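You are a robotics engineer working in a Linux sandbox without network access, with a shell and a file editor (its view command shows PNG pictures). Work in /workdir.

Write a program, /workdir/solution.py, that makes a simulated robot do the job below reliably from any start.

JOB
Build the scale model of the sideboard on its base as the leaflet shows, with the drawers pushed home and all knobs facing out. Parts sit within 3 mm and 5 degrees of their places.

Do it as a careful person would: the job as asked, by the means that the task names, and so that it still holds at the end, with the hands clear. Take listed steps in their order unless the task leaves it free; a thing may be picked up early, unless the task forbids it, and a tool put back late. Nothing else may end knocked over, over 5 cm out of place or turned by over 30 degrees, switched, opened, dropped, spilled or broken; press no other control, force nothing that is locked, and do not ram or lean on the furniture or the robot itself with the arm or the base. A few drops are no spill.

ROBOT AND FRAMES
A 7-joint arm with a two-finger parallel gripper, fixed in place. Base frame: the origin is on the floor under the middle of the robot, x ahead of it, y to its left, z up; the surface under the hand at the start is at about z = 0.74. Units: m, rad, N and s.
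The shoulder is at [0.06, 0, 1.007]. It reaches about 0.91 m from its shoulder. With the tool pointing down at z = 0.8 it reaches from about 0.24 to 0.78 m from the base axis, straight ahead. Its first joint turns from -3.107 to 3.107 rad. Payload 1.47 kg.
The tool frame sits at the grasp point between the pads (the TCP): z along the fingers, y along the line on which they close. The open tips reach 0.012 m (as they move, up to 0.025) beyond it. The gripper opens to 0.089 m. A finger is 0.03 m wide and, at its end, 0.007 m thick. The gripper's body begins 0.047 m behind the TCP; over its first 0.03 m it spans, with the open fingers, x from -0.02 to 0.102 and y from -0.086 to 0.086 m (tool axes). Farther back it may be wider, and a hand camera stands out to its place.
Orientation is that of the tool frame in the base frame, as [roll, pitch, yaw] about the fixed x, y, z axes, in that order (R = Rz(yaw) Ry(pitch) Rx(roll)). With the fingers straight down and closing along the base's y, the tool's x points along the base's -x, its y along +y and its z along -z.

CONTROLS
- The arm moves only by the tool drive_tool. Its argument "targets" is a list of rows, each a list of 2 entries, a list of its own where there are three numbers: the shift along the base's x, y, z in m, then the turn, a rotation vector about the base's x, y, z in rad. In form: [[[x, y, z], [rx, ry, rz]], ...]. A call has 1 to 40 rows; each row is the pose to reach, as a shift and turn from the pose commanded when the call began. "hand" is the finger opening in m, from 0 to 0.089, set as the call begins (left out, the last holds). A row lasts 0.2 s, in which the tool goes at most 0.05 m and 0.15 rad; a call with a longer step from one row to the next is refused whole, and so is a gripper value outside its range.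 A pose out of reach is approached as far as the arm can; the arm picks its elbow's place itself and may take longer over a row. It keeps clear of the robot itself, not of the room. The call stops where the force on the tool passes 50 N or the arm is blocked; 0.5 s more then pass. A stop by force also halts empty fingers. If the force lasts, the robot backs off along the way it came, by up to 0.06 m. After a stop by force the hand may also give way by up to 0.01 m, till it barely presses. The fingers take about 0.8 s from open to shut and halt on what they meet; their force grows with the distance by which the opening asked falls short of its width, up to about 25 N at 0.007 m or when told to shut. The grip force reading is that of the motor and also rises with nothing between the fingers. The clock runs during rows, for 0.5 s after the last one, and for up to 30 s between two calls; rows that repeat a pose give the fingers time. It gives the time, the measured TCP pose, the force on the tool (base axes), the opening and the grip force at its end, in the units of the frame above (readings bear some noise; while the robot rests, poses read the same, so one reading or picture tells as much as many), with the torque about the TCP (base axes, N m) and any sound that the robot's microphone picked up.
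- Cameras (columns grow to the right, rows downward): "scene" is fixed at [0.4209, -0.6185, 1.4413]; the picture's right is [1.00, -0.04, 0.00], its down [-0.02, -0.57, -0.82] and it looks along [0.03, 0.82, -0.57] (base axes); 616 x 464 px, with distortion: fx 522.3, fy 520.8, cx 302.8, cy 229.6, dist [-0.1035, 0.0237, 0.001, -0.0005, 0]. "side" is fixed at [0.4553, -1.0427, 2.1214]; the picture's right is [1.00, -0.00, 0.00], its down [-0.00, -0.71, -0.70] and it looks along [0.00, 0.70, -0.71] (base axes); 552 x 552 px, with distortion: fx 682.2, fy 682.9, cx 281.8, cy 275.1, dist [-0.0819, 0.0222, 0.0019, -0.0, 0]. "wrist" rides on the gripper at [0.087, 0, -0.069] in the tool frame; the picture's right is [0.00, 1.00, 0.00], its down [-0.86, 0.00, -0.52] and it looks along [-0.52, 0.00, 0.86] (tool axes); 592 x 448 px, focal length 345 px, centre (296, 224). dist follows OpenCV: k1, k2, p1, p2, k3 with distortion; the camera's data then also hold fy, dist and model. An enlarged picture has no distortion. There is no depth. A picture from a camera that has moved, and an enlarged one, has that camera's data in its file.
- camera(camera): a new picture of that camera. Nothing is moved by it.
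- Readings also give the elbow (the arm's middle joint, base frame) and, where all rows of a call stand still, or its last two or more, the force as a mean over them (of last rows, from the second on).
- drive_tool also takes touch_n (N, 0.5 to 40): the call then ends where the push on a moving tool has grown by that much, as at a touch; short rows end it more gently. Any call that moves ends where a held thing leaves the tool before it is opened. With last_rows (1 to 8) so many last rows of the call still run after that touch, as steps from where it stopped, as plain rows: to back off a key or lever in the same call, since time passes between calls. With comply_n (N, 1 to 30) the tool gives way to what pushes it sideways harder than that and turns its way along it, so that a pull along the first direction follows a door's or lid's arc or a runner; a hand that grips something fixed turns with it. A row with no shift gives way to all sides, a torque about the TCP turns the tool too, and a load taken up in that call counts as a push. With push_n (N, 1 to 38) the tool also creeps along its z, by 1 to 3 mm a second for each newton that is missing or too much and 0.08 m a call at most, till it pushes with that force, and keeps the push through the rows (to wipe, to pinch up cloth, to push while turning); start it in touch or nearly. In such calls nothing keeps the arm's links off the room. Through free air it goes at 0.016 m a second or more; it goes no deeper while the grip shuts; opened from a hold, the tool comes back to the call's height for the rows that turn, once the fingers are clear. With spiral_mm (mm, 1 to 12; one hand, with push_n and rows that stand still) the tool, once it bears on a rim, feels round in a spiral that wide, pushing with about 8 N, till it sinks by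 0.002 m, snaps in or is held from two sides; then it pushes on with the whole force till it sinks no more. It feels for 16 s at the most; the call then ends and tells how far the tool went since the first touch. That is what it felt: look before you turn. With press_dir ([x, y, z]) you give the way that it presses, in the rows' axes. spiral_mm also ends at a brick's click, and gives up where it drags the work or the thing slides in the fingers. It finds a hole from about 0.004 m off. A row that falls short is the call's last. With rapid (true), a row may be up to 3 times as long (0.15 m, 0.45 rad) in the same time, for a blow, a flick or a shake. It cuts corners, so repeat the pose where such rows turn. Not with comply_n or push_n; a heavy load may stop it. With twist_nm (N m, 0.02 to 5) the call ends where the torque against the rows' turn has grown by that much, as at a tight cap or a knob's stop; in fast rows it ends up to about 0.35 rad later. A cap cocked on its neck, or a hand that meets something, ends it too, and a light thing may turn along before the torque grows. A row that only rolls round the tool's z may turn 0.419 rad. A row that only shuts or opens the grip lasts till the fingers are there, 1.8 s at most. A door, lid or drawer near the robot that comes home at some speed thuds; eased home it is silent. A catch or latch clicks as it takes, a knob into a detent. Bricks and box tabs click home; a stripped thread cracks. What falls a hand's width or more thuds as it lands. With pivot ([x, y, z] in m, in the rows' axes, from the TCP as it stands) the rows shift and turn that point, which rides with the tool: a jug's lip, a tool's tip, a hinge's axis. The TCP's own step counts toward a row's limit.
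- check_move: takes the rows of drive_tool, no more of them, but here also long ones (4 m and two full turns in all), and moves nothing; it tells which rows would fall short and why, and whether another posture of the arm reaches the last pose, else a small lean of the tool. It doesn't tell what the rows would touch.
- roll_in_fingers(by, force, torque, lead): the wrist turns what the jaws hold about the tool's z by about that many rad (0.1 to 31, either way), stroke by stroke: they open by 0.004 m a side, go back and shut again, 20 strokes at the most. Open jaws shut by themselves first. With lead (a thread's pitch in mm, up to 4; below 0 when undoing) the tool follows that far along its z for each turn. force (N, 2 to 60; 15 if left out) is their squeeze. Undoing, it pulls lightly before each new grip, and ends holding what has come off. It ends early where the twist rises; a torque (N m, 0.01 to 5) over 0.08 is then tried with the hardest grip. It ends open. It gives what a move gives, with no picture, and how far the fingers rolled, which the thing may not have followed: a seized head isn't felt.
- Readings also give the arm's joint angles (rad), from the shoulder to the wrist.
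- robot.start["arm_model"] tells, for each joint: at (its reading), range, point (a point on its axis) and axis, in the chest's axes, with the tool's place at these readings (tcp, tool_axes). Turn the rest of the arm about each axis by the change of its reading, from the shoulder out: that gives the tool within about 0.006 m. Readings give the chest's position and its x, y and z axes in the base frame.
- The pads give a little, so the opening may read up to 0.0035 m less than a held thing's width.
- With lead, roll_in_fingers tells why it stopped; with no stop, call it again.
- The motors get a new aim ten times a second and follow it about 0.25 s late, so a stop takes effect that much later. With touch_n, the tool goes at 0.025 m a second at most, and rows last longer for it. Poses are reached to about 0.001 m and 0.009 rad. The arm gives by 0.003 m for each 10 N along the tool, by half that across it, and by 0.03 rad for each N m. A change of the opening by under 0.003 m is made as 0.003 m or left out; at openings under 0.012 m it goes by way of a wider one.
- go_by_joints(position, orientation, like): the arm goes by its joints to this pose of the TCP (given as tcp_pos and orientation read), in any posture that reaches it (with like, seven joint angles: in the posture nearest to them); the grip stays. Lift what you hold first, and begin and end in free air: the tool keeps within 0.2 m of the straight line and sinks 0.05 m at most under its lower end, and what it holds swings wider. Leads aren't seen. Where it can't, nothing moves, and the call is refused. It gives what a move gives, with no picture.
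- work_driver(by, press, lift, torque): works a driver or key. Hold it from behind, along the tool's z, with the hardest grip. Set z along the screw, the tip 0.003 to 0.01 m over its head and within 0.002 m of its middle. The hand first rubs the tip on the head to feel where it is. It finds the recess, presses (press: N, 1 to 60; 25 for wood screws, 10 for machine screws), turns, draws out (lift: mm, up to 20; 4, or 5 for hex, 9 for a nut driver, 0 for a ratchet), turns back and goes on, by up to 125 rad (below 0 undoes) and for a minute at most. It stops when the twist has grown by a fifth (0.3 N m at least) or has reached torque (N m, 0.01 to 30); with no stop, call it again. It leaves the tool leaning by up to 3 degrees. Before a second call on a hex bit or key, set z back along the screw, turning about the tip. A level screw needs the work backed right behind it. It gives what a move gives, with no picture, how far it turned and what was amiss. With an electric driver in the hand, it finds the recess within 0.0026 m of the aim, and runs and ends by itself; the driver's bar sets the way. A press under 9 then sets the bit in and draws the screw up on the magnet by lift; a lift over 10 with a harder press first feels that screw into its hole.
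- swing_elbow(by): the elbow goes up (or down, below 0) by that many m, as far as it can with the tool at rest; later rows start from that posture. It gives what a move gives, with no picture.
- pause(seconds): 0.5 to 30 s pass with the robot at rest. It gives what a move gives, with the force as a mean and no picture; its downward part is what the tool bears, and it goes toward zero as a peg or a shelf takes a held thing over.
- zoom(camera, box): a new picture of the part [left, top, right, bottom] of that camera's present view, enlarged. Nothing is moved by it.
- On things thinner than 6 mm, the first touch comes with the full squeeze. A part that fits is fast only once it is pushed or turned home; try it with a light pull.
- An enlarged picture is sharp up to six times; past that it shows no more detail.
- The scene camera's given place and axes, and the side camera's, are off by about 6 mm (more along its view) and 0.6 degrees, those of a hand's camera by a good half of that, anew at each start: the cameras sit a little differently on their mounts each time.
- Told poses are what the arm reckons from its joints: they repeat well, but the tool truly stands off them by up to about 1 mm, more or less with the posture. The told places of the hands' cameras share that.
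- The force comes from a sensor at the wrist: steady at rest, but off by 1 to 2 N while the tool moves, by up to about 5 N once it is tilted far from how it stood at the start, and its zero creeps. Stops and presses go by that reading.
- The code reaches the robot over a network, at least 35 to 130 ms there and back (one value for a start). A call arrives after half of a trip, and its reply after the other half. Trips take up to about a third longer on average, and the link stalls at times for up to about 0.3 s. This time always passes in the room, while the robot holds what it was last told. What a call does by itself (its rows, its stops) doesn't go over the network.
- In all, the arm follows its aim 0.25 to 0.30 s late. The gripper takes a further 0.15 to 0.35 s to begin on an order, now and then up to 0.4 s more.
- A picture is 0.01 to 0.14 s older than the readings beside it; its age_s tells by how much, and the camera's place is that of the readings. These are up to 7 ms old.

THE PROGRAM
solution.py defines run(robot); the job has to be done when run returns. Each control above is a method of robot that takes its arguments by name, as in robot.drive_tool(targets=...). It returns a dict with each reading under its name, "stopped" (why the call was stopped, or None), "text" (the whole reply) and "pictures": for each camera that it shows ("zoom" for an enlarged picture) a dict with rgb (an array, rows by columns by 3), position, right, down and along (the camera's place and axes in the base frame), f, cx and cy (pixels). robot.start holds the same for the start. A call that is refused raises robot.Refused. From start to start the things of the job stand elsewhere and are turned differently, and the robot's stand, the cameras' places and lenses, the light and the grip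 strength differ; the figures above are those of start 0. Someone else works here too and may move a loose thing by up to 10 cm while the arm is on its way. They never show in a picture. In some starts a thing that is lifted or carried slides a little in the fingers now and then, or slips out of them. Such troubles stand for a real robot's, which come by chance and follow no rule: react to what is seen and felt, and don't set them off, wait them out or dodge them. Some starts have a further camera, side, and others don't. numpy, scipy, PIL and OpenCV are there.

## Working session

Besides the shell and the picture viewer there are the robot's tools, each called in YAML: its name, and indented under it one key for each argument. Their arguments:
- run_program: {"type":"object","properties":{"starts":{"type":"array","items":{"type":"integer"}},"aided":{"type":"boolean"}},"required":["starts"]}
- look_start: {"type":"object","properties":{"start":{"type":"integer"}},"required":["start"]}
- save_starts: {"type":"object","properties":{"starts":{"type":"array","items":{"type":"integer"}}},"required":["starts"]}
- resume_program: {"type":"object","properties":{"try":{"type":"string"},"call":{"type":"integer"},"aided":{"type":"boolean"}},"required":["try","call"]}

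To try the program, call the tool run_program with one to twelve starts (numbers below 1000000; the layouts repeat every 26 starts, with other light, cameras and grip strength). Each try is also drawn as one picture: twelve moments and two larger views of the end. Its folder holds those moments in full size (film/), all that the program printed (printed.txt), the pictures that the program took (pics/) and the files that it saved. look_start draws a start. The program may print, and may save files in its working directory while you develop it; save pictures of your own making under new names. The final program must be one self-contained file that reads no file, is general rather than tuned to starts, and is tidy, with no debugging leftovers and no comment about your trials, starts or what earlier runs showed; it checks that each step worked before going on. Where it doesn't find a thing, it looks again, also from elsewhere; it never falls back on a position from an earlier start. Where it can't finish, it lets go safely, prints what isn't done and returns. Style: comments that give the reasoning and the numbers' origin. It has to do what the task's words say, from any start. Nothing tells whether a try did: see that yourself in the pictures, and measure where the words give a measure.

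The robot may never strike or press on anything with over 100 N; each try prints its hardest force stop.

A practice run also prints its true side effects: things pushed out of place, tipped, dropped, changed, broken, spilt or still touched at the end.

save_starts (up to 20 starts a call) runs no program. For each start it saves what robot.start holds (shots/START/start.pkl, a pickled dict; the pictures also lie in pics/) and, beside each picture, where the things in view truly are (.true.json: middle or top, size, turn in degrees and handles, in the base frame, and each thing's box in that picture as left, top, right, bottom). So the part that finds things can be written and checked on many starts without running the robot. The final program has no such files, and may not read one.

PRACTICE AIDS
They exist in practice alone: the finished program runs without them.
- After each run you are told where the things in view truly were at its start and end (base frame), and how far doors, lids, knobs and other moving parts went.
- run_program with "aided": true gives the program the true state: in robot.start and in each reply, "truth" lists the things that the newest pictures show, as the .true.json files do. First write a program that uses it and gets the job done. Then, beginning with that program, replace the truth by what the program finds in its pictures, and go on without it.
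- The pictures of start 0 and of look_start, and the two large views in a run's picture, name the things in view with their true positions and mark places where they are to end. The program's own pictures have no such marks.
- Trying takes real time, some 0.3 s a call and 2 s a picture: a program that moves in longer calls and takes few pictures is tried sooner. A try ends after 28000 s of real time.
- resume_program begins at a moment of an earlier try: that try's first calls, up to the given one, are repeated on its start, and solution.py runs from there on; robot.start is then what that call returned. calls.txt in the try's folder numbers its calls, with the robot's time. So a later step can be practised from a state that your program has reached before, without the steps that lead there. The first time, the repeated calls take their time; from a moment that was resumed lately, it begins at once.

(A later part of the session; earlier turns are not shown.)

```bash
cd /workdir && cat src/d_kit.py
```

```text
# ---------------------------------------------------------------------------- the kit
# Sizes were measured in rectified close-ups of the hand camera. Each part has the model's
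# axes, as it stands in the model, and its origin in the middle of its main body.

UPRIGHT, FACE_UP = np.eye(4), spin(X, -90)


class Handle:
    """Where a part can be pinched: the fingers come from up to the point and close along the axis.

    depths are how far the tips may pass the point, the best first. Handles with a cost of 2 or
    more are for parts that have fallen over. A board that lies can be raised by a handle with a
    lever, which is the length from there to the opposite edge.
    """

    def __init__(self, point, up, axis, width, depths, cost=0.0, rolls=(0,), lever=0.0, steepest=60):
        self.point, self.up, self.axis, self.width = np.array(point, float), up, axis, width
        self.depths, self.cost, self.rolls, self.lever = depths, cost, rolls, lever
        self.pitches = [pitch for pitch in (0, -8, 8, -18, 18, -30, 30, -45, 45, -60, 60) if abs(pitch) <= steepest]


class Grasp:
    """The tool's pose in the part's frame. It is pitched about the closing axis, and rolled off it."""

    PAD = np.array([(x, 0, -z) for x in np.linspace(-15, 15, 11) for z in range(38)])

    def __init__(self, handle, turn, depth, flip, pitch, roll):
        up, closing = handle.up, flip * handle.axis
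        square = np.eye(4)
        square[:3, :3] = np.c_[np.cross(closing, -up), closing, -up]
        square = square @ spin(Y, pitch)
        tool = square @ spin(X, roll)
        # The patch of the pad that lies on the part is centred under the handle's point.
        pad = apply(tool, self.PAD)
        heights = pad @ up - (pad @ up).min()
        patch = pad[heights <= depth].mean(0)
        self.depth = depth + handle.width / 2 * abs(np.sin(np.radians(roll)))
        tip = handle.point - patch + up * (patch @ up - (pad @ up).min() - self.depth)
        behind = pose(-tip_reach(handle.width) * Z)
        self.tool = turn @ shifted(tool, tip) @ behind
        # A thin part turns to lie flat between the pads; a wide one mostly stays as it was met.
        self.flat = turn @ shifted(square, tip) @ behind
        self.closed = self.flat if handle.width < 20 else self.tool
        self.point, self.up = apply(turn, handle.point), turn[:3, :3] @ up
        self.lever = handle.lever * (depth == handle.depths[0] and not roll)
        # 6 mm a side clears the error of a located part, and 3.5 mm frees one that is let go.
        self.width, self.opening = handle.width, min(handle.width + 12, WIDEST)
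        self.release = np.clip(handle.width + 7, 12.0, WIDEST)
        # 12 mm under the width gives the full squeeze, and keeps the tips off the bench if they miss.
        self.squeeze = handle.width - 12 if handle.width > 24 else 0.0
        self.cost = handle.cost + handle.depths.index(depth) + abs(pitch) / 20 + abs(roll) / 4


class Kind:
    """A sort of part. alike lists the axes about which half a turn leaves it the same.

    size is that of its main body. Between two moves it may be set on the bench, turned as in rests.
    """

    def __init__(self, name, shape, size, alike, handles, rests=()):
        self.name, self.shape, self.size, self.handles, self.rests = name, shape, np.array(size), handles, rests
        self.alike = [np.eye(4)] + [spin(axis, 180) for axis in alike]
        self.body = Shape([block(*size)])

    def grasps(self):
        """All ways to pinch it, the plainest first."""
        grasps = [Grasp(handle, *choice) for handle in self.handles for choice in itertools.product(
            self.alike, handle.depths, (-1, 1), handle.pitches, handle.rolls)]
        distinct = {tuple(grasp.tool.round(2).ravel()): grasp for grasp in reversed(grasps)}.values()
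        return sorted((grasp for grasp in distinct if hand(max(grasp.opening - 2, grasp.width + 1)).at(grasp.tool).gap(self.shape.solids) > 0),
                      key=lambda grasp: grasp.cost)

    def nearest(self, frame, other):
        """The pose, among those that look the same as frame, that is turned least from other."""
        return min((frame @ turn for turn in self.alike), key=lambda option: angle_between(option, other))

    def mistakes(self):
        """The turns after which its body has nearly the same outline, but the part is another way round."""
        turns = []
        for vector in Rotation.create_group("O").as_rotvec():
            turn = pose(turn=vector)
            if (np.abs(np.abs(turn[:3, :3]) @ self.size - self.size).max() < 21
                    and all(angle_between(self.nearest(turn, other), other) > 1 for other in turns)):
                turns.append(turn)
        return turns


def wall_kind(name, sides):
    """An upright, 10 x 80 x 90 with 7 mm tenons; grooves and a shelf ledge on the given sides."""
    blocks = [block(10, 65, 90), block((-1.7 if -1 in sides else -5, 1.7), 75, 90)]
    blocks += [block((5 * s, 9 * s), 64, (-7, -3), 0.4) for s in sides]
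    handles = [Handle((0, 0, 45), Z, X, 10, (22,)), Handle((0, 0, 45), Z, Y, 80, (22,), 2)]
    for end in (-1, 1):
        blocks += [block(10, (37.5 * end, 40 * end), 90), block(6, (14 * end, 28 * end), 104, 1.2, 0.2)]
        blocks += [block((5 * s, 9 * s), (29 * end, 32 * end), (-3, 0), 0.4) for s in sides]
        handles += [Handle((12 * end, 0, 45), Z, Y, 80, (26,), 2), Handle((0, 40 * end, 25), end * Y, X, 10, (22,), 2)]
        handles += [Handle((5 * end, 0, z), end * X, Y, 80, (8,), 2) for z in (0, 30)]
    # Where the open hand has no room, a lying upright is fetched by its ledge, or else by a tenon.
    handles += [Handle((9, 0, -5), X, Z, 4, (3.2,), 3, steepest=8)]
    handles += [Handle((-3, y, z), -X, Y, 14, (6.5,), 5, steepest=0) for y in (-21, 21) for z in (-61.5, 61.5) if len(sides) < 2]
    # On its ledge it lies with its top down by 4.8 degrees.
    rests = [spin(Y, 94.8), spin(X, 90)] + [spin(Y, -90), spin(X, -90)] * (len(sides) < 2)
    return Kind(name, Shape(blocks), (10, 80, 90), [Z] * (len(sides) - 1), handles, sorted(rests, key=lambda rest: abs(rest[2, 1])))


def shelf_kind(name, length):
    # On the tray the tips pass below the shelf, and there is room to lean the fingers.
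    handles = [Handle((x, 0, 3), Z, Y, 56, (10, 4.7), 1.5 * (x > 0), (0, -12, 12)) for x in (0, length / 2 - 18)]
    handles += [Handle((0, 0, 3), Z, X, length, (4.7,), 2)] * (length < WIDEST)
    return Kind(name, Shape([block(length, 56, 6, 0.8)]), (length, 56, 6), (X, Y, Z), handles, [UPRIGHT])


def board_handles(length, middles):
    """A board's handles on its upper edge, and others on all edges for when it has fallen."""
    handles = [Handle((x, 0, 44.5), Z, Y, 4, (16, 6), 0, (0, -4, 4), 89) for x in middles]
    handles += [Handle((0, 0, -44.5), -Z, Y, 4, (16, 6), 2, lever=89)]
    for side in (-1, 1):
        handles += [Handle((x * (length / 2 - 10), 0, 44.5 * side), side * Z, Y, 4, (16, 6), 2) for x in (-1, 1)]
        handles += [Handle((side * length / 2, 0, z), side * X, Y, 4, (16, 6), 2, lever=length * (z == 0)) for z in (-28, 0, 28)]
    return handles


def board_kind(name, length):
    # A narrow one can also be carried flat, to a spot where there is room to raise it.
    across = [Handle((0, -2, 0), -Y, X, length, (3.2,), 2, steepest=0)] * (length < WIDEST)
    return Kind(name, Shape([block(length, 4, 89, 0.8)]), (length, 4, 89), (X, Y, Z), board_handles(length, [0]) + across,
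                [FACE_UP] * len(across))


WALL_X = np.array([-174.0, -72.0, 0.0, 72.0, 174.0])
BAY_X = (WALL_X[1:] + WALL_X[:-1]) / 2
END, DIVIDER = wall_kind("end", (1,)), wall_kind("divider", (-1, 1))
WIDE_SHELF, NARROW_SHELF = shelf_kind("wide shelf", 91), shelf_kind("narrow shelf", 61)
WIDE_BOARD, NARROW_BOARD = board_kind("wide backboard", 98), board_kind("narrow backboard", 68)
# A door is taken beside its knob; it has five dark slats on both faces.
DOOR = Kind("door", Shape([block(98, 4, 89, 0.8), block(7.5, (-10, -4), (34.5, 40.5))],
                          marks=[block((x - 3.8, x + 3.8), 4.3, 62, 0.0) for x in range(-30, 31, 15)]), (98, 4, 89), (),
            board_handles(98, [-23, 23]) + [Handle((0, -10, 37.5), -Y, X, 7.5, (7,), 2)], [FACE_UP])
BOARDS = WIDE_BOARD, NARROW_BOARD, DOOR
# Only the front, above the knob, can be held while a drawer goes in. The other handles fetch it.
DRAWER = Kind("drawer", Shape([block(61, (-36, -31), 41, 0.6), block(9.5, (-46, -36), 9.5, None),
                               block((-29, -26), (-31, 36), (-20.5, 15.5)), block((26, 29), (-31, 36), (-20.5, 15.5)),
                               block(52, (33, 36), (-20.5, 15.5)), block(52, (-31, 33), (-20.5, -17.5))]), (59, 72, 39), (),
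              [Handle((0, -33.5, 20.5), Z, Y, 5, (12,)), Handle((0, 12, 15.5), Z, X, 58, (25,), 0.5),
               Handle((-27.5, 0, 15.5), Z, X, 3, (15,), 1), Handle((27.5, 0, 15.5), Z, X, 3, (15,), 1),
               Handle((0, 34.5, 15.5), Z, Y, 3, (15,), 1), Handle((0, 12, -20.5), -Z, X, 58, (25,), 2),
               Handle((0, -36, 0), -Y, X, 61, (14,), 2), Handle((0, 36, 0), Y, X, 58, (25,), 2),
               Handle((-29, 0, 0), -X, Y, 72, (20,), 2), Handle((29, 0, 0), X, Y, 72, (20,), 2),
               # At the end of the arm's reach it is pinched across its nearest rim.
               Handle((0, -33.5, 20.5), Z, X, 61, (18,), 2), Handle((0, 28, 15.5), Z, X, 58, (18,), 2),
               Handle((-22, 0, 15.5), Z, Y, 72, (14,), 2), Handle((22, 0, 15.5), Z, Y, 72, (14,), 2)],
              [UPRIGHT, FACE_UP])
# No finger fits between the two planks, so the second one is held by its upper 6 mm only.
PLANK = Kind("top plank", Shape([block(370, 41.6, 11)], [block((x - 3.25, x + 3.25), 14.5, (-5.5, 2)) for x in WALL_X]),
             (370, 41.6, 11), (Z,),
             [Handle((0, 0, 5.5), Z, Y, 41.6, (9,)), Handle((0, 0, 5.5), Z, Y, 41.6, (6,), 1, steepest=18),
              Handle((0, 0, -5.5), -Z, Y, 41.6, (9,), 2), Handle((0, 20.8, 0), Y, Z, 11, (22,), 2)], [UPRIGHT])

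BASE_TOP = TABLE + 32.0
BASE = Shape([block(364, 80, (-11, 0)), block(320, 106, (-32, -17), None)],
             [block((x - 3.25, x + 3.25), (13.75 * s, 28.25 * s), (-8, 0)) for x in WALL_X for s in (-1, 1)])


class Place:
    """Where a part of a kind belongs, and the straight way on which it gets there.

    stroke is the length of that way from where the part first could touch the model. A part
    may be let go short of home by one of the given lengths, to be pushed the rest of the way.
    """

    def __init__(self, kind, frame, way, stroke, shorts=(0.0,), holder=None, bare=False):
        self.kind, self.frame, self.way, self.stroke, self.shorts, self.holder = kind, frame, way, stroke, shorts, holder
        # How far short of it a touch may come. On the bare bench any touch will do; a board's height
        # in the hand is only known to 1.5 mm, but nothing can stop it that near home.
        self.slack = np.inf if bare else 2.7 if kind in BOARDS else 1.2
        # What it costs to get on from here, if the part is only set down to be taken anew.
        self.cost = 0.0
        # A drawer is carried above its floor, by about half of its 2 mm of room under the ledges.
        self.lift = 1.2 * Z * (abs(way @ Z) < 0.5)

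    def at(self, frame):
        return Place(self.kind, frame @ self.frame, frame[:3, :3] @ self.way, self.stroke, self.shorts)

    def proud(self, frame, points):
        """How far short of home these points of a part at this pose are."""
        return (apply(self.frame, points) - apply(self.kind.nearest(frame, self.frame), points)) @ self.way

    def contains(self, frame):
        """Whether the middle of a part at this pose is on the way in."""
        offset = (frame - self.frame)[:3, 3]
        return np.linalg.norm(np.cross(offset, self.way)) < 5 and abs(offset @ self.way) < self.stroke + 2

    def holds(self, frame):
        """Whether a part at this pose is on the way in and the right way round, though perhaps not home."""
        return self.contains(frame) and angle_between(self.kind.nearest(frame, self.frame), self.frame) < 8


# The leaflet's steps 2 to 8; the base of step 1 is already on its jig. Walls sink by their
# 7 mm tenons, shelves rest on ledges 42 mm up, and the backboards stop the drawers.
BAYS = [(BAY_X[k], WIDE_SHELF, WIDE_BOARD) for k in (0, 3)] + [(BAY_X[k], NARROW_SHELF, NARROW_BOARD) for k in (1, 2)]
STEPS = [
    [Place(END, pose((WALL_X[k], 0, 45)) @ spin(Z, turn), -Z, 7) for k, turn in ((4, 180), (0, 0))],
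    [Place(DIVIDER, pose((x, 0, 45)), -Z, 7) for x in WALL_X[3:0:-1]],
    [Place(shelf, pose((x, 0, 45)), -Z, 48) for x, shelf, _ in BAYS],
    [Place(board, pose((x, 35, 44.5)), -Z, 90) for x, _, board in BAYS],
    [Place(DRAWER, pose((BAY_X[k], -3, z + 20.5)), Y, 73, (0, 12)) for k, z in ((1, 0), (2, 0), (1, 48))],
    [Place(DOOR, pose((BAY_X[k], -35, 44.5)), -Z, 90) for k in (0, 3)],
    [Place(PLANK, pose((0, y, 95.5)), -Z, 7, np.arange(0, 8.6, 0.5)) for y in (21, -21)],
]


class Holder:
    """A rack or tray with its origin on the bench top; each spot may hold one of its kinds.

    sideways tells which kinds also fit a spot when turned over, and by which turns.
    """

    def __init__(self, name, blocks, spots, kinds, outlines, slot=None, sideways=()):
        slots = [block(*(np.add(spot[k], (-slot[k] / 2, slot[k] / 2)) for k in (0, 1)), (8, blocks[0][1][2]))
                 for spot in spots if slot]
        self.name, self.shape, self.kinds = name, Shape(blocks, slots, spacing=4.0), kinds
        self.spots, self.sideways = [pose(spot) for spot in spots], dict(sideways)
        self.members = [(Shape(blocks, spacing=5.0), np.eye(4)), *zip(outlines, self.spots)]
        self.full = Shape.joined(self.members)


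# Parts stand 8 mm above the bench in the racks' slots; the shelves lie on two rails.
WALL_RACK = Holder("rack of uprights", [block(222, 100, (0, 24.5))], [(46 * k, 0, 60) for k in range(-2, 3)],
                   [END] * 2 + [DIVIDER] * 3, [Shape([block(10, 80, 90)], spacing=5.0)] * 5, (12, 84),
                   {PLANK: [spin(Y, 90)]})
BOARD_RACK = Holder("rack of boards", [block(116, 218, (0, 25))], [(0, 38 * k - 95, 52.5) for k in range(6)],
                    [DOOR, NARROW_BOARD, WIDE_BOARD] * 2,
                    [Shape([block(length, 4, 89, 0.8)], spacing=5.0) for length in (98, 98, 68, 68, 98, 98)], (102, 4.8),
                    {kind: [spin(Y, 90)] + [spin(Y, -90)] * (kind is DOOR) for kind in BOARDS})
TRAY = Holder("tray", [block(208, 132, (0, 4), None), block(210, (-66, -30), (4, 18)), block(210, (30, 66), (4, 18))],
              [(x, y, 21) for x in (-47, 62) for y in (-48, 48)], [WIDE_SHELF, NARROW_SHELF] * 2,
              [WIDE_SHELF.shape] * 2 + [NARROW_SHELF.shape] * 2)
# The leaflet leans back by 30 degrees from its lower edge; the second box is its prop.
LEAFLET = Shape.joined([(Shape([block(422, (0, 3), (2, 304))], spacing=8.0), spin(X, -30))])
LEAFLET.solids += Solids.of([block(422, (60, 170), (0, 100))])
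```

```bash
cd /workdir && cat src/e_bench.py
```

```text
# ---------------------------------------------------------------------------- the bench

BENCH_TOP = Solids.of([block(3000, 3000, (TABLE - 100, TABLE))])
ON_BENCH = pose(TABLE * Z)
# Along and across the base, this covers all of the bench that the arm reaches.
WORK_AREA = (-750, 800), (-350, 480)


class Part(Thing):
    """A part of the kit, or a holder."""

    def __init__(self, kind, frame):
        super().__init__(kind.shape, frame)
        self.kind, self.seated, self.strayed = kind, False, False


def resting(shape, turn=np.eye(4)):
    """The pose of the shape, turned so, on the bench top under the robot's origin."""
    return shifted(turn, (TABLE - shape.solids.at(turn).span(Z)[0]) * Z)


def redness(views, points, blockers):
    """(R - G) / (R + G) at each point: below 0 on the green bench, about 0.2 on the dark wood."""
    total = sum(view.colours(points) * view.shows(points, blockers)[:, None] for view in views)
    return (total[:, 0] - total[:, 1]) / (total[:, 0] + total[:, 1] + 1)


class Bench:
    """What stands where, and the looks by which it is found out."""

    def __init__(self, arm):
        self.arm, self.base, self.fixtures, self.holders, self.parts = arm, None, [], [], []
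        self.green = self.top = None
        self.cameras = [Camera(arm.robot, name) for name in arm.robot.start["pictures"] if name != "wrist"]

    def things(self, *without):
        return [thing for thing in self.fixtures + self.holders + self.parts if thing not in without]

    def obstacles(self, *without):
        return BENCH_TOP + solids_of(self.things(*without))

    def holder_of(self, part):
        return next((holder for holder in self.holders if holder.solids().gap(part.solids()) < 2), None)

    def move_to_view(self, point, away, **choices):
        self.arm.travel(self.arm.view_poses(point, away, self.obstacles(), **choices)[0], self.obstacles(), opening=WIDEST)

    def look_at(self, point, away, points=(), **choices):
        self.move_to_view(point, away, **choices)
        return self.arm.look(points)

    def watch(self, points, margin=15.0):
        """A view of the points from each fixed camera."""
        return [View(camera.picture(camera.whole.told, points, margin), camera.lens, self.arm.solids())
                for camera in self.cameras]

    def sweep(self, bearings, radius):
        """Pictures straight down from 0.6 m above the bench, well above all that stands on it."""
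        tools = [self.arm.joints.from_polar([bearing, radius, TABLE + 490, 0, 0, -31.1]) for bearing in bearings]
        if distance(tools[-1], self.arm.at) < distance(tools[0], self.arm.at):
            tools.reverse()
        views = []
        for tool in tools:
            self.arm.travel(tool, self.obstacles(), opening=WIDEST)
            views.append(self.arm.look())
        return views

    def detect(self, plan, shape, rests, count, known, headings=360, plausible=lambda frame: True):
        """Up to count good fits of the shape that overlap neither each other nor the known things."""
        blockers, spread = solids_of(known), leeway(6, 6, 0.7, 0.3, 0.3, 4)
        fits = []
        for rest in rests:
            for guess in plan.candidates(shape, rest, 3 + 2 * count, headings):
                # From above, a drawer looks much the same whichever way it is turned.
                for turn in (0, 90, 180, 270) if shape is DRAWER.shape else (0,):
                    start = turned(guess, guess[:3, 3], Z, turn)
                    fits.append(refine(plan.views, shape, start, spread, blockers, reaches=(6, 3, 2)))
        found = []
        for fit in sorted(fits, key=lambda fit: -fit.evidence):
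            solids = shape.solids.at(fit.frame)
            if len(found) < count and fit.score > 0.62 and solids.gap(blockers) > -4 and plausible(fit.frame):
                found.append(fit)
                blockers += solids
        return found

    def find_base(self, views):
        def fits_from(guess):
            # Until the camera's seat is known the views disagree, so each is fitted by itself.
            return [refine([view], BASE, guess, leeway(6, 6, 3, 0.3, 0.3, 4), Solids(), reaches=(8, 5, 3, 2)) for view in views]

        guesses = Plan(views, np.eye(4), (-300, 850), (-850, 850)).candidates(BASE, pose(BASE_TOP * Z), 5, 180)
        fits = max(map(fits_from, guesses), key=lambda fits: sum(fit.evidence for fit in fits))
        best = max(fits, key=lambda fit: fit.evidence)
        if best.evidence < 25:
            raise Trouble("the base is not to be seen")
        frame = pose((*best.frame[:2, 3], BASE_TOP)) @ spin(Z, heading(best.frame[:3, 0]))
        self.base = Thing(BASE, frame if frame[:2, 1] @ frame[:2, 3] > 0 else frame @ spin(Z, 180))

    def calibrate(self, views):
        """Fits the base, which is level and at a known height, together with the camera's seat.

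        It takes views from near and far, with the hand turned as it will be at work. The seat is
        off by up to 10 mm, too far for the edges to draw it in. So the base is first found in
        each view by itself: the shift of the camera that makes these agree is the first guess.
        """
        lens, base = self.arm.camera.lens, self.base
        lens.offset = np.eye(4)
        rows, places, close_ups = [np.r_[0, 0, 0, 3 * Z]], [3 * BASE_TOP], []
        for x, away, roll, slant in ((0, 330, 0, 0), (-90, 240, 90, 31), (0, 240, 0, 31), (90, 240, -90, 31)):
            view = self.look_at(apply(base.frame, (x, 0, 0)), away, rolls=(roll, 0), slants=(slant, 15))
            fit = locate([view], BASE, base.frame, leeway(24, 24, 12, 0, 0, 1), leeway(5, 5, 5, 0.3, 0.3, 1),
                         Solids(), step=2.0)
            close_ups.append(view)
            if fit.score > 0.7:
                rows += list(np.c_[-view.told[:3, :3], np.eye(3)])
                places += list(fit.frame[:3, 3])
        guess = np.linalg.lstsq(np.r_[rows, 0.1 * np.eye(6)[:3]], np.r_[places, 0, 0, 0], rcond=None)[0]
        lens.offset = pose(guess[:3])
        fit = refine(views + close_ups, BASE, pose((*guess[3:5], BASE_TOP), turn_of(base.frame)),
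                     leeway(8, 8, 0.3, 0.05, 0.05, 2), Solids(), reaches=(6, 4, 3, 2, 1, 0.6), calibrate=True)
        if fit.score < 0.75:
            lens.offset = np.eye(4)
            raise Trouble("the base does not fit its pictures")
        base.frame = fit.frame

    def find_leaflet(self, views):
        """It stands somewhere behind the base and matters only as an obstacle."""
        def fit_from(frame, span):
            return locate(views, LEAFLET, frame, leeway(span, span, 0, 0, 0, span / 3.5), leeway(8, 8, 1, 0.5, 0.5, 3),
                          Solids(), step=5.0)

        guesses = [self.base.frame @ pose((x, y, TABLE - BASE_TOP)) for x in (-160, 0, 160) for y in (180, 330)]
        fits = [fit_from(fit_from(guess, 80).frame, 30) for guess in guesses]
        best = max(fits, key=lambda fit: fit.shown * (fit.score - 0.4))
        return [Thing(LEAFLET, best.frame)] if best.score > 0.45 else []

    def map_top(self, views):
        """Notes where the bare green top shows, on a 10 mm grid; its hull is the bench's outline."""
        grid = np.array(list(itertools.product(range(-700, 700, 10), range(-400, 300, 10), [TABLE - BASE_TOP])))
        points = apply(self.base.frame, grid)
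        red = redness(views, points, Solids())
        green = (red < np.percentile(red, 15) / 2).reshape(140, 70).astype(np.uint8)
        green = cv2.morphologyEx(green, cv2.MORPH_OPEN, np.ones((3, 3))).ravel() > 0
        self.top = cv2.convexHull(points[green, :2].astype(np.float32))
        # It will be bare, too, where the loose parts and their shadows are now.
        covered = solids_of(self.parts).grown(30.0).contain(points) & [self.inside(point) > 0 for point in points]
        self.green = points[green | covered, :2]

    def inside(self, point):
        """How far the point lies within the bench's outline."""
        return cv2.pointPolygonTest(self.top, (float(point[0]), float(point[1])), True)

    def bare_spots(self, size, part):
        """Poses, square to the base, on patches of this size that are free for the part; those within easy reach first."""
        scaled = 2 * self.green @ self.base.frame[:2, :2] / size
        filled = cKDTree(scaled).query_ball_point(scaled, 1.0, p=np.inf, return_length=True)
        patch, things, taken = Solids.of([block(*size, (TABLE, TABLE + 50))]), solids_of(self.things(part)), []
        for k in np.argsort(np.abs(np.linalg.norm(self.green - self.arm.joints.shoulder[:2], axis=1) - 520)):
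            if filled[k] >= 0.97 * filled.max() and all(np.linalg.norm(scaled[k] - other) > 0.85 for other in taken):
                spot = pose((*self.green[k], 0)) @ spin(Z, heading(self.base.frame[:3, 0]))
                if patch.at(spot).gap(things) > 5:
                    taken.append(scaled[k])
                    yield spot

    def find_kit(self, views):
        """The holders and the loose parts, roughly. Until stock is taken, a holder counts as full."""
        plan = Plan(views, self.base.frame, *WORK_AREA)
        holders, parts = [], []
        for kind in (TRAY, BOARD_RACK, WALL_RACK):
            found = self.detect(plan, kind.full, [ON_BENCH], 1, self.fixtures + holders, 360 if kind is TRAY else 180)
            if not found:
                raise Trouble(f"the {kind.name} is not to be seen")
            holders.append(Part(kind, found[0].frame))
            holders[-1].shape = kind.full

        def dark(frame):
            return np.median(redness(views, apply(frame, np.linspace((-170, 0, 6), (170, 0, 6), 30)), Solids())) > 0.06

        for kind, count, options in ((PLANK, 2, {"headings": 180, "plausible": dark}), (DRAWER, 3, {})):
            found = self.detect(plan, kind.shape, [resting(kind.shape)], count, self.fixtures + holders + parts, **options)
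            if len(found) < count:
                raise Trouble(f"a {kind.name} is not to be seen")
            parts += [Part(kind, fit.frame) for fit in found]
        self.holders, self.parts = holders, parts

    def take_stock(self, thing):
        """Looks down on a holder from three sides and tells which part stands in which spot."""
        holder = thing.kind
        spots = np.array([spot[:3, 3] for spot in holder.spots])
        along = np.eye(3)[np.ptp(spots, axis=0).argmax()]
        top = holder.full.solids.span(Z)[1] * Z
        corners = thing.solids().corners()
        views = [self.look_at(apply(thing.frame, top + offset * along), 230, corners) for offset in (-90, 0, 90)]
        thing.frame = refine(views, holder.full, thing.frame, leeway(3, 3, 0.5, 0.2, 0.2, 1), self.obstacles(thing),
                             reaches=(3, 2, 1)).frame
        fits = {}
        for k, spot in enumerate(holder.spots):
            blockers = Shape.joined(holder.members[:k + 1] + holder.members[k + 2:]).solids.at(thing.frame)
            for kind in set(holder.kinds):
                # Uprights may lean in their slots, about their feet.
                foot = thing.frame @ spot @ pose(kind.shape.solids.span(Z)[0] * Z)
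                spans = leeway(1, 1, 0, 0, 4 * (holder is WALL_RACK), 0)
                turns = (0,) if any(turn[2, 2] > 0 for turn in kind.alike[1:]) else (0, 180)
                fits[k, kind] = max((locate(views, kind.shape, thing.frame @ spot @ spin(Z, turn), spans,
                                            leeway(2, 2, 0.5, 2, 2, 1), blockers, foot) for turn in turns),
                                    key=lambda fit: fit.evidence)
        kinds = max(itertools.permutations(holder.kinds), key=lambda order: sum(fits[entry].evidence for entry in enumerate(order)))
        thing.shape = holder.shape
        self.parts += [Part(kind, fits[k, kind].frame) for k, kind in enumerate(kinds)]

    def settle(self, camera, views):
        """Corrects a fixed camera's pose by what the hand camera has found; gives whether that worked."""
        things = [thing for thing in self.things() if thing.shape is not LEAFLET]
        whole, told = Shape.joined([(thing.shape, thing.frame) for thing in things]), camera.whole.told
        # It is told to within about 6 mm and 0.6 degrees; the search covers three times that.
        fit = locate(views, whole, np.eye(4), leeway(0, 0, 0, 2, 2, 2), leeway(6, 6, 12, 0.5, 0.5, 0.5),
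                     self.obstacles(*things), told, step=4.0)
        camera.lens.offset = inverse(told) @ inverse(fit.frame) @ told
        return fit.score > 0.6

    def survey(self):
        """Finds everything; while something is missing, pictures from other places are added."""
        views, calibrated = [], False
        for bearings, radius in ((range(-90, 109, 33), 560), (range(-75, 106, 30), 420), (range(-80, 101, 20), 640)):
            views += self.sweep(bearings, radius)
            try:
                if not calibrated:
                    self.find_base(views)
                    self.fixtures = [self.base] + self.find_leaflet(views)
                    self.calibrate(views)
                    self.fixtures = [self.base] + (self.find_leaflet(views) or self.fixtures[1:])
                    calibrated = True
                self.find_kit(views)
                self.map_top(views)
                break
            except Trouble as trouble:
                missing = trouble
        else:
            raise missing
        outline = solids_of([self.base] + self.holders).corners()
        watched = []
        for holder in sorted(self.holders, key=lambda holder: heading(holder.frame[:3, 3])):
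            self.take_stock(holder)
            watched.append(self.watch(outline, 30.0))
        self.cameras = [camera for camera, views in zip(self.cameras, zip(*watched)) if self.settle(camera, views)]

    def follow_holder(self, views, holder, missing):
        """Finds a holder anew, since it is loose, and moves its parts with it."""
        moving = [holder] + [part for part in self.parts if self.holder_of(part) is holder]
        whole = Shape.joined([(thing.shape, inverse(holder.frame) @ thing.frame) for thing in moving if thing is not missing])
        known = self.things(missing, *moving)
        fit = refine(views, whole, holder.frame, leeway(3, 3, 0.3, 0.1, 0.1, 2), solids_of(known), reaches=(4, 2, 1))
        if fit.score < 0.6:
            plan = Plan(views, holder.frame @ spin(Z, -60), (-300, 300), (-300, 300))
            fit = next(iter(self.detect(plan, whole, [ON_BENCH], 1, known, 120)), Fit(holder.frame))
        change = fit.frame @ inverse(holder.frame)
        for thing in moving:
            thing.frame = change @ thing.frame

    def remeasure(self, views, middle, part, *unseen):
        """Measures the loose parts that this one may have knocked; an upright leans in its slot by up to 9 degrees."""
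        for other in self.parts:
            if other is not part and not other.seated and np.linalg.norm(other.frame[:3, 3] - middle) < 100:
                foot = other.frame @ pose(other.shape.solids.span(Z)[0] * Z)
                fit = locate(views, other.shape, other.frame, leeway(3, 3, 0, 0, 12 * (other.kind in (END, DIVIDER)), 0),
                             leeway(2, 2, 0.5, 1, 2, 2), self.obstacles(other, *unseen), foot)
                if fit.score > 0.6:
                    other.frame = fit.frame

    def room_for(self, part):
        """Gives a test of whether the part could lie at a pose, if it may overlap others by so much."""
        # It may stand in a holder's slot, reach 3.4 mm into the model's grooves, and push loose parts aside.
        loose = [other for other in self.parts if other is not part and not other.seated]
        solid = self.obstacles(part, *self.holders, *loose)
        taken = sum((other.kind.body.solids.at(other.frame).grown(1.5) for other in loose), solids_of(self.holders))

        def test(frame, overlap=6.0):
            return (self.inside(frame[:3, 3]) > 0 and not taken.contain(frame[None, :3, 3])[0]
                    and part.kind.body.solids.at(frame).gap(solid, 0.0) > -overlap)

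        return test

    def recognise(self, views, part, guesses):
        """Takes the best of the guesses at the part's body, tried each way round; gives whether one fits."""
        kind, blockers, spread, room = part.kind, self.obstacles(part), leeway(4, 4, 4, 6, 6, 6), self.room_for(part)

        def best_first(fits, overlap):
            return sorted((fit for fit in fits if room(fit.frame, overlap) and kind.shape.solids.at(fit.frame).gap(blockers) < 5),
                          key=lambda fit: -fit.evidence)

        swaps = {tuple(np.abs(turn).round().ravel()): turn for turn in kind.mistakes()}.values()
        bodies = best_first((refine(views, kind.body, guess @ turn, spread, blockers, reaches=(8, 5, 2, 1))
                             for guess in [part.frame, *guesses] if room(guess, 12.0) for turn in swaps), 9.0)
        fits = best_first((refine(views, kind.shape, body.frame @ turn, spread, blockers, reaches=(6, 3, 2, 1, 0.6))
                           for body in bodies[:3] for turn in kind.mistakes()), 5.0)
        stay = refine(views, kind.shape, part.frame, spread / 4, blockers)
        # A few edges fit by chance almost anywhere, so a new pose needs about a whole view's worth.
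        # Where its other ways round look the same, it keeps the one it had.
        best = max([stay] + [fit for fit in fits if fit.evidence > 50], key=lambda fit: fit.evidence + 30 * (fit is stay))
        print("  recognised", [(round(float(f.score), 2), round(f.shown), f.frame[:3, 3].round().tolist()) for f in [stay] + fits[:3]])  # DEV
        if best.score < 0.7:
            return False
        sunk = TABLE - kind.shape.solids.at(best.frame).span(Z)[0]
        part.frame = shifted(best.frame, sunk * Z * (sunk > -1.5))
        return True

    def flat_guesses(self, plan, kind):
        """Likely poses of a part that lies on the bench, or flat on a holder, on the base or on the model."""
        turns = [turn for _, turn in sorted(zip(kind.size, (spin(Y, 90), spin(X, 90), UPRIGHT)), key=lambda side: side[0])]
        rests, bearers = [resting(kind.body, turn) for turn in turns], self.obstacles().grown(4.0)
        guesses = [guess for rest in rests[:1 if kind is PLANK else 3] for guess in plan.candidates(kind.body, rest, 10, 180)]
        for thing in [self.base, *self.holders[:1], *[part for part in self.parts if part.seated][:1]]:
            raised = plan.candidates(kind.body, shifted(rests[0], (thing.solids().span(Z)[1] - TABLE) * Z), 25, 180)
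            guesses += [guess for guess in raised if bearers.contain(guess[None, :3, 3] - kind.size.min() / 2 * Z)[0]][:6]
        return guesses

    def search_near(self, views, part, middle):
        """Brings the things round the middle up to date, then looks for the part among the edges that are left."""
        for holder in self.holders:
            if np.linalg.norm(holder.frame[:3, 3] - middle) < 200:
                self.follow_holder(views, holder, part)
        self.remeasure(views, middle, part, part)
        strays, room = Strays(views, middle, self.things(part)), self.room_for(part)
        guesses = self.flat_guesses(Plan(views, pose(middle), (-300, 300), (-300, 300)), part.kind)
        for span in (70, 150):
            guesses += strays.poses(part.kind.body, np.r_[middle[:2] - span, TABLE], middle + (span, span, 75), room)[:8]
        found = self.recognise(views, part, guesses)
        if found:
            self.remeasure(views, part.frame[:3, 3], part)
        return found

    def look_about(self, middle):
        """Six views of a spot from places far apart, and those of the fixed cameras."""
        arm = self.arm
        tools = arm.view_poses(middle, 300, self.obstacles())
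        chosen, views = tools[:1], []
        while len(chosen) < min(6, len(tools)):
            chosen.append(max(tools, key=lambda tool: min(distance(tool @ MOUNT, other @ MOUNT) for other in chosen)))
        for tool in sorted(chosen, key=lambda tool: arm.joints.polar(tool)[3]):
            arm.travel(tool, self.obstacles(), opening=WIDEST)
            # The arm may hide the spot from the fixed cameras, so they look at the start and at the end.
            views += [arm.look()] + (self.watch(middle, 170.0) if not views else [])
        return views + self.watch(middle, 170.0)

    def find_again(self, part, spot):
        """Looks for a part that has fallen or been moved: round the spot first, then all over the bench."""
        part.strayed = True
        for radius in (560, 420, 640, None):
            over_base = self.base.solids().gap(Solids(np.eye(3), spot, (0, 0, 500))) < 0
            middle = np.r_[spot[:2], 45 + (BASE_TOP if over_base else TABLE)]
            if self.search_near(self.look_about(middle), part, middle):
                return
            if radius:
                views = self.sweep(range(-84, 109, 16), radius)
                self.recognise(views, part, self.flat_guesses(Plan(views, self.base.frame, *WORK_AREA), part.kind))
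                spot = part.frame[:3, 3]
        raise Trouble(f"the {part.kind.name} is lost")
```

```bash
cd /workdir && sed -n 1,350p src/f_job.py
```

```text
# ---------------------------------------------------------------------------- planning

def way_out(tool):
    """The steepest way up that runs along the pads."""
    way = Z - tool[2, 1] * tool[:3, 1]
    return way / np.linalg.norm(way)


class Move:
    """A part, the grasp on it, and the pose in which it is to be let go at a place."""

    def __init__(self, part, grasp, place, goal, cost, raising=None):
        self.part, self.grasp, self.place, self.goal, self.cost, self.raising = part, grasp, place, goal, cost, raising
        self.tool, self.opening, self.depth = grasp.tool, grasp.opening, grasp.depth
        if raising:
            self.tool, self.opening = inverse(part.frame) @ raising.start, Raising.OPENING


class Raising:
    """The tool's path as it swings a lying board up about the edge opposite to a grasp's.

    It ends with the open fingers round the edge; shutting them brings the board to the pose in frame.
    Where there is room under the edge, the lower pad lifts it. On the bench there is only the edge's
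    end face to bear on: the leading fingertip pushes the board against a stop, slide mm away, lifts it
    by friction till it is nearly upright, and lets it fall back onto the other pad.
    """

    OPENING = 25.0

    def __init__(self, frame, grasp, lean, slide=None):
        up, normal = frame[:3, :3] @ grasp.up, frame[:3, 1] * np.sign(frame[2, 1])
        axis, slope = np.cross(up, normal), np.degrees(np.arctan2(up[2], normal[2]))
        edge, length, half = apply(frame, grasp.point) - 2 * normal, grasp.lever, self.OPENING / 2
        # The stop is loose. It is pushed along by 3 mm, which covers the error of its place.
        self.flat = slide is not None
        push = -(slide + 3) * np.cross(Z, axis) / np.linalg.norm(axis[:2]) if self.flat else 0 * Z
        foot = edge - length * up + push

        def tool(angle, radius, tilt, across, depth):
            """The pose that has this point of the fingers at this angle and radius from the foot."""
            beside = shifted(frame @ grasp.tool, (grasp.depth - depth) * up - (across + 2) * normal)
            contact = foot + radius * spin(axis, angle - slope)[:3, :3] @ up
            return shifted(turned(beside, edge, axis, 90 - tilt - slope), contact - edge)

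        if self.flat:
            # The radius shrinks to keep up the pressure; leaning 45 degrees puts the other tip 7 mm inside it.
            keys = [(slope, length, -3, half + 7, 0), (80, length - 2, 10, half + 7, 0), (80, length - 1, 45, half + 7, 0),
                    (75, length + 2, 45, half, 0)]
        else:
            last = 90 - lean - np.degrees((half - 2) / (length - grasp.depth / 2))
            keys = [(slope, length, lean, -half, 10), (max(slope, last), length, lean, -half, 10)]
        self.frame = turned(shifted(frame, push), foot, axis, 90 - lean - slope)
        self.end = self.frame @ grasp.tool
        self.start = shifted(tool(*keys[0]), (4 if self.flat else 12) * up * (1, 1, 0) - push)
        self.keys, self.tool = np.array(keys, float), tool

    def path(self, step):
        """From beside the edge to the end, in steps of about so many mm or degrees."""
        path = [self.start] + line(self.start, self.tool(*self.keys[0]), 2 * step)
        for first, second in itertools.pairwise(self.keys):
            count = int(np.abs(second - first).max() / step) + 2
            path += [self.tool(*key) for key in np.linspace(first, second, count)]
        return path + line(path[-1], self.end, step)


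class Drag:
    """A part, the tool's pose on it as the fingertips bear on it, and the pose that it is dragged to."""

    opening, depth, raising = 0.0, 5.0, None

    def __init__(self, part, tool, end):
        self.part, self.tool, self.end = part, inverse(part.frame) @ tool, end


def toppled(part):
    """The part's pose once nothing props it up: on the bench, on the face that is lowest now."""
    # A door that lies on its knob stays as it is.
    if part.solids().span(Z)[0] < TABLE + 1 and part.solids().span(Z)[1] < TABLE + 16 and part.kind is DOOR:
        return part.frame
    ups = np.r_[part.frame[:3, :3].T, -part.frame[:3, :3].T]
    up = ups[np.argmax(ups[:, 2] / np.tile(part.kind.size, 2))]
    turn = pose(turn=Rotation.align_vectors([Z], [up])[0].as_rotvec()) @ pose(turn=turn_of(part.frame))
    return pose(part.frame[:3, 3] * (1, 1, 0)) @ resting(part.kind.body, turn)


@contextlib.contextmanager
def supposing(part, frame):
    """Lets the planner see the part at another pose for a while."""
    kept, part.frame = part.frame, frame
    try:
        yield
    finally:
        part.frame = kept


class Planner:
    """Works out, without moving, how the hand can bring a part to its place."""

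    def __init__(self, joints, bench):
        self.joints, self.bench, self.tried = joints, bench, []

    def doubt(self, tool):
        """A cost for coming back to where the hand has been for this part: that did not bring it home."""
        return sum(np.exp(-(distance(tool, other) / 15) ** 2 - (angle_between(tool, other) / 20) ** 2) for other in self.tried)

    def crowding(self, tool, openings, obstacles, way=-Z, stroke=0.0):
        """0 if the hand is free to come to this pose along the way and to leave it upwards; it grows as room gets short."""
        # Leaning by more than about 65 degrees, the wrist would come down to the bench.
        if tool[2, 2] > -0.4 or min(map(self.joints.spare_reach, (tool, shifted(tool, -way * (stroke + 20))))) < 2:
            return np.inf
        body, least = sum((fingers(opening) for opening in openings), HAND_BODY), 5.0
        for shift in (0 * Z, 10 * way_out(tool), 25 * way_out(tool), -way * stroke / 2):
            least = body.at(shifted(tool, shift)).gap(obstacles, least)
            if least < 0.6:
                return np.inf
        return 0.3 * max(0.0, 3 - least) if self.joints.forearm(tool).gap(obstacles, 10.0) > 5 else np.inf

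    def effort(self, tool, *surroundings):
        crowding = self.crowding(tool, *surroundings)
        return crowding if crowding == np.inf else crowding + self.joints.strain(tool)

    def effort_at(self, place, tool, grasp, obstacles):
        """The least effort of delivering to the place, and how far short of it the part is let go."""
        for short in place.shorts:
            effort = self.effort(shifted(tool, -short * place.way), (grasp.width, grasp.release), obstacles,
                                 place.way, place.stroke - short)
            if effort < np.inf:
                break
        return effort, short

    def slide_to_stop(self, part, up, lever):
        """How far a board on the bench slides, with the edge that up points to last, till it meets something.

        Also the cost of that as a stop: the lighter it is, the less pressure it gives, and a fixed one will not do.
        """
        back = np.array([*up[:2], 0]) / np.linalg.norm(up[:2])
        side, middle = np.cross(back, Z), np.r_[part.frame[:2, 3], TABLE + 2.5]
        steps, offsets = np.arange(-3.0, 200.0), np.ptp(part.solids().span(side)) * np.linspace(-0.49, 0.49, 25)
        probes = (middle - (lever / 2 + steps)[:, None, None] * back + offsets[:, None] * side).reshape(-1, 3)
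        slide, cost = np.inf, np.inf
        for thing in self.bench.things(part):
            hit = thing.solids().gap(part.solids(), 200.0) < 200 and thing.solids().contain(probes)
            if np.any(hit) and steps[hit.argmax() // len(offsets)] < slide:
                slide = steps[hit.argmax() // len(offsets)]
                cost = 0 if thing in self.bench.holders else {PLANK: 1, DRAWER: 3}.get(getattr(thing, "kind", None), np.inf)
        return max(0.0, slide), cost + slide / 60

    def raising(self, part, grasp, obstacles, slide_to_stop):
        """The least effort of raising a board into the grasp, and the way to do it."""
        up, best = part.frame[:3, :3] @ grasp.up, (np.inf, None)
        # The edge may be up to 7 degrees below the board's foot, and the foot 15 degrees off level.
        if not grasp.lever or not -0.12 < up[2] < 0.75 or abs(up[0] * part.frame[1, 1] - up[1] * part.frame[0, 1]) > 0.26:
            return best
        # A finger's tip needs 12 mm under the edge. Leaning less than 45 degrees, it would push the board away.
        ways = [(2.0, lean) for lean in (55, 45) if apply(part.frame, grasp.point)[2] > TABLE + 14]
        if part.solids().span(Z)[1] < TABLE + 18 and part.solids().span(Z)[0] < TABLE + 2:
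            slide, cost = slide_to_stop(part, tuple(up), grasp.lever)
            ways += [(2.0 + cost, 25, slide)] * bool(cost < np.inf)
        for cost, *way in ways:
            way = Raising(part.frame, grasp, *way)
            effort = 0.0 if part.kind.body.solids.at(way.frame).gap(obstacles) > -9 else np.inf
            for tool in itertools.chain((way.start, way.end), way.path(20.0)):
                if cost + effort < best[0]:
                    # A tip that slides on the bench is checked 2 mm above it.
                    effort = max(effort, self.crowding(shifted(tool, 2.0 * way.flat * Z), (Raising.OPENING,), obstacles))
            if cost + effort < best[0]:
                effort += max(map(self.joints.strain, (way.start, way.tool(*way.keys[-1]), way.end))) + self.doubt(way.start)
                best = min(best, (cost + effort, way), key=lambda option: option[0])
        return best

    def direct(self, parts, places, limit=np.inf):
        """The easiest move of one of the parts to one of the places, or None."""
        best = None
        for part in parts if places else ():
            obstacles, slides = self.bench.obstacles(part), functools.cache(self.slide_to_stop)
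            for grasp in itertools.takewhile(lambda grasp: grasp.cost < limit, part.kind.grasps):
                tool = part.frame @ grasp.tool
                taking, raising = self.effort(tool, (grasp.width, grasp.opening), obstacles), None
                if taking == np.inf:
                    taking, raising = self.raising(part, grasp, obstacles, slides)
                else:
                    taking += self.doubt(tool)
                for place, turn in itertools.product(places if taking < limit else (), part.kind.alike):
                    cost = grasp.cost + taking + place.cost
                    if cost < limit:
                        cost += self.effort_at(place, place.frame @ turn @ grasp.closed, grasp, obstacles)[0]
                    if cost < limit:
                        best, limit = Move(part, grasp, place, place.frame @ turn, cost, raising), cost
        return best

    def cost_from(self, part, frame, places, limit):
        """What it would cost to move the part on to one of the places if it lay at this pose."""
        with supposing(part, frame):
            move = self.direct([part], places, limit)
        return move.cost if move else np.inf

    def spots(self, part):
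        """Places where a part can be set down, in groups, the handiest first."""
        kind, groups = part.kind, []
        others = [other.frame for other in self.bench.parts if other is not part]
        for holder in self.bench.holders:
            spots = [holder.frame @ spot @ inverse(resting(holder.kind.kinds[0].shape)) for spot in holder.kind.spots]
            free = [spot for spot in spots if all(np.linalg.norm((spot - other)[:2, 3]) > 12 for other in others)]
            for rests in ([UPRIGHT] * (kind in holder.kind.kinds), holder.kind.sideways.get(kind, [])):
                groups.append([Place(kind, spot @ spin(Z, turn) @ resting(kind.shape, rest), -Z, 18, holder=holder)
                               for spot, turn, rest in itertools.product(free, (0, 180), rests)])
        # A plank only finds room along the bench.
        patch, turns = ((390, 70), [0]) if kind is PLANK else ([0.8 * np.linalg.norm(kind.size) + 15] * 2, range(0, 360, 45))
        bare = list(itertools.islice(self.bench.bare_spots(patch, part), 8))
        groups += [[Place(kind, spot @ spin(Z, turn) @ resting(kind.shape, rest), -Z, 8, (0, 5), bare=True)
                    for spot, turn in itertools.product(bare, turns)] for rest in kind.rests]
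        return sorted(filter(None, groups), key=lambda spots: spots[0].frame[2, 2] < 0.9)

    def stages(self, part, place):
        """Those of the spots from which the part can get on to the place, by way of the handier ones if need be."""
        goals = [place]
        for spots in self.spots(part):
            for spot in spots:
                spot.cost = 1 + self.cost_from(part, spot.frame, goals, 3.0 if spot.frame[2, 2] > 0.9 else 20.0)
            stages = [spot for spot in spots if spot.cost < np.inf]
            goals += stages
            yield stages

    def way_down(self, part, grasp, held, place):
        """The stage at which a part that is held so is best set down, and its pose there; or None."""
        obstacles = self.bench.obstacles(part)
        for stages in self.stages(part, place):
            options = [(stage, stage.frame @ turn) for stage in stages for turn in part.kind.alike]
            costs = [stage.cost + self.effort_at(stage, goal @ inverse(held), grasp, obstacles)[0] for stage, goal in options]
            if min(costs, default=np.inf) < np.inf:
                return options[np.argmin(costs)]
        return None

    def drag_to(self, part, shift):
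        """The straight drag by this shift, or None if something is in the way."""
        others, end = solids_of(self.bench.things(part)), shifted(part.frame, shift)
        room = min(part.solids().gap(others) - 1.0, 4.0)
        free = part.shape.solids.at(shifted(toppled(part), shift)).gap(others) > 0 and self.bench.inside(end[:3, 3]) > 25
        if free and all(part.shape.solids.at(frame).gap(others, 5.0) > room for frame in line(part.frame, end, 10.0)):
            # Where the hand cannot get at its middle, it is pulled by a point 6 mm inside its leading edge.
            to_edge = shift / np.abs(2 * shift @ part.frame[:3, :3] / part.kind.size).max()
            for ahead in (0 * Z, to_edge - 6 * shift / np.linalg.norm(shift)):
                tool = self.press_on(part, part.frame[:3, 3] + ahead, -Z, [pose(share * shift) for share in (0.25, 0.5, 0.75, 1)])
                if tool is not None:
                    return Drag(part, tool, end)
        return None

    def drag(self, parts, places):
        """The best drag of one of the parts to where it can go straight to one of the places, or None."""
        ways, best, limit = [(self.bench.base.frame @ spin(Z, angle))[:3, 0] for angle in range(-90, 270, 45)], None, 20.0
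        for length, part, way in itertools.product((30, 45, 65, 90, 120, 160), parts, ways):
            cost = length / 25
            drag = cost < limit and self.drag_to(part, length * way)
            if drag:
                # It must also do if the part lags 10 mm behind the fingers.
                cost += self.cost_from(part, shifted(toppled(part), (length - 10) * way), places, limit - cost)
                best, limit = (drag, cost) if cost < limit else (best, limit)
        return best

    def press_on(self, part, point, way, changes):
        """The easiest pose in which the shut fingertips, coming along the way towards the point, meet
        the part, and from which the hand is free to make the changes of pose; or None."""
        obstacles, best, limit = self.bench.obstacles(part).grown(1.5), None, np.inf
        for lean, turn, axis in itertools.product((0, -15, 15, -30, 30, -45, 45), (0, 90, 180, 270, 45, 135, 225, 315), (X, Y)):
            cost = abs(lean) / 20 + (axis is Y) + turn % 90 / 45
            if cost >= limit:
                continue
            tool = spin(Z, heading(part.frame[:3, 0]) + turn) @ spin(X, 180) @ spin(axis, lean)
            corners = fingers(0.0).at(tool).corners().reshape(-1, 3)
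            tip = corners[corners[:, 2] < corners[:, 2].min() + 0.5].mean(0)
            tool = touching(shifted(tool, point - tip), way, part.solids())
            cost += self.doubt(tool)
            for change in [np.eye(4), *changes]:
                if cost < limit:
                    cost += self.effort(change @ tool, (0.0,), obstacles)
            if cost < limit:
                best, limit = tool, cost
        return best

    def next_step(self, parts, place):
        """A move to the place, or else a move or a drag that leads towards one; None if there is none.

        The hand turns a part by a quarter turn at most, so one that has fallen over may take several moves.
        """
        goals, step = [place], self.direct(parts, [place])
        for stages in self.stages(parts[0], place) if step is None else ():
            goals += stages
            step = self.direct(parts, stages)
            if step:
                break
        return step or self.drag(parts, goals)


# ---------------------------------------------------------------------------- the job

class Builder:
    """Picks parts up and puts them in their places."""

    def __init__(self, arm, bench):
        self.arm, self.bench, self.planner = arm, bench, Planner(arm.joints, bench)
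        # The part in the hand, the grasp on it, its pose in the tool frame and where it came from.
        self.part = self.grasp = self.held = self.origin = None

    def loaded(self):
        """Whether something keeps the fingers from closing as far as they were told to."""
        return self.part is not None and self.arm.opening > self.grasp.squeeze + 1.5

    def holding(self):
        """Whether the fingers have the part where they were meant to have it."""
        return self.loaded() and abs(self.arm.opening - self.grasp.width) < 2.0

    # ------------------------------------------------------------------------ seeing

    def look_round(self, part, place, frame):
        """Views of the part, at about this pose, and its place; also the hand's error against the place.

        The arm's own idea of its pose is off by up to 1 mm, differently in each posture, and the
        fixed cameras' by as much. So each view is first shifted to agree with the things round
        the place. The fixed cameras matter: the hand's camera sees a pinched board edge on.
        """
        points = (part.shape.solids.at(frame) + part.shape.solids.at(place.frame)).corners()
        guides = [place.holder] if place.holder else [self.bench.base] + [
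            wall for wall in self.bench.parts if wall.seated and wall.kind in (END, DIVIDER)]
        guide = Shape.joined([(thing.shape, inverse(place.frame) @ thing.frame) for thing in guides])
        blockers = self.bench.obstacles(part, *guides) + part.shape.solids.at(frame)
        views, errors = [self.arm.look(points)] + self.bench.watch(points), []
        for view in views:
            fit = refine([view], guide, place.frame, leeway(1, 1, 0.3, 0.03, 0.03, 0.15), blockers)
            if place.holder and fit.score < 0.8:
                # A holder is loose, and gives way by some mm when a board is raised against it.
                moved = locate([view], guide, place.frame, leeway(10, 10, 0, 0, 0, 4), leeway(2, 2, 0.3, 0.03, 0.03, 1), blockers)
                fit = moved if moved.score > fit.score + 0.1 else fit
            errors.append(place.frame @ inverse(fit.frame) if fit.score > 0.6 else np.eye(4))
            view.told = errors[-1] @ view.told
        views[0].robot = views[0].robot.at(errors[0])
        return views, errors[0]

    def other_way(self, views, part, fit):
        """The turn by which a part that has fallen is another way round than in the fit, and the better fit; or Nones.

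        What tells its ways round apart may have been hidden while it lay. Chance gives a wrong way up to 10 more evidence.
        """
        best, lead = (None, None), max(fit.evidence, 20) + 12
        for turn in part.kind.mistakes() if part.strayed else ():
            other = refine(views, part.shape, fit.frame @ turn, leeway(3, 3, 3, 2, 2, 2), self.bench.obstacles(part),
                           reaches=(5, 2, 1, 0.6))
            if other.evidence > lead and angle_between(part.kind.nearest(turn, UPRIGHT), UPRIGHT) > 1:
                best, lead = (turn, other), other.evidence
        return best
```

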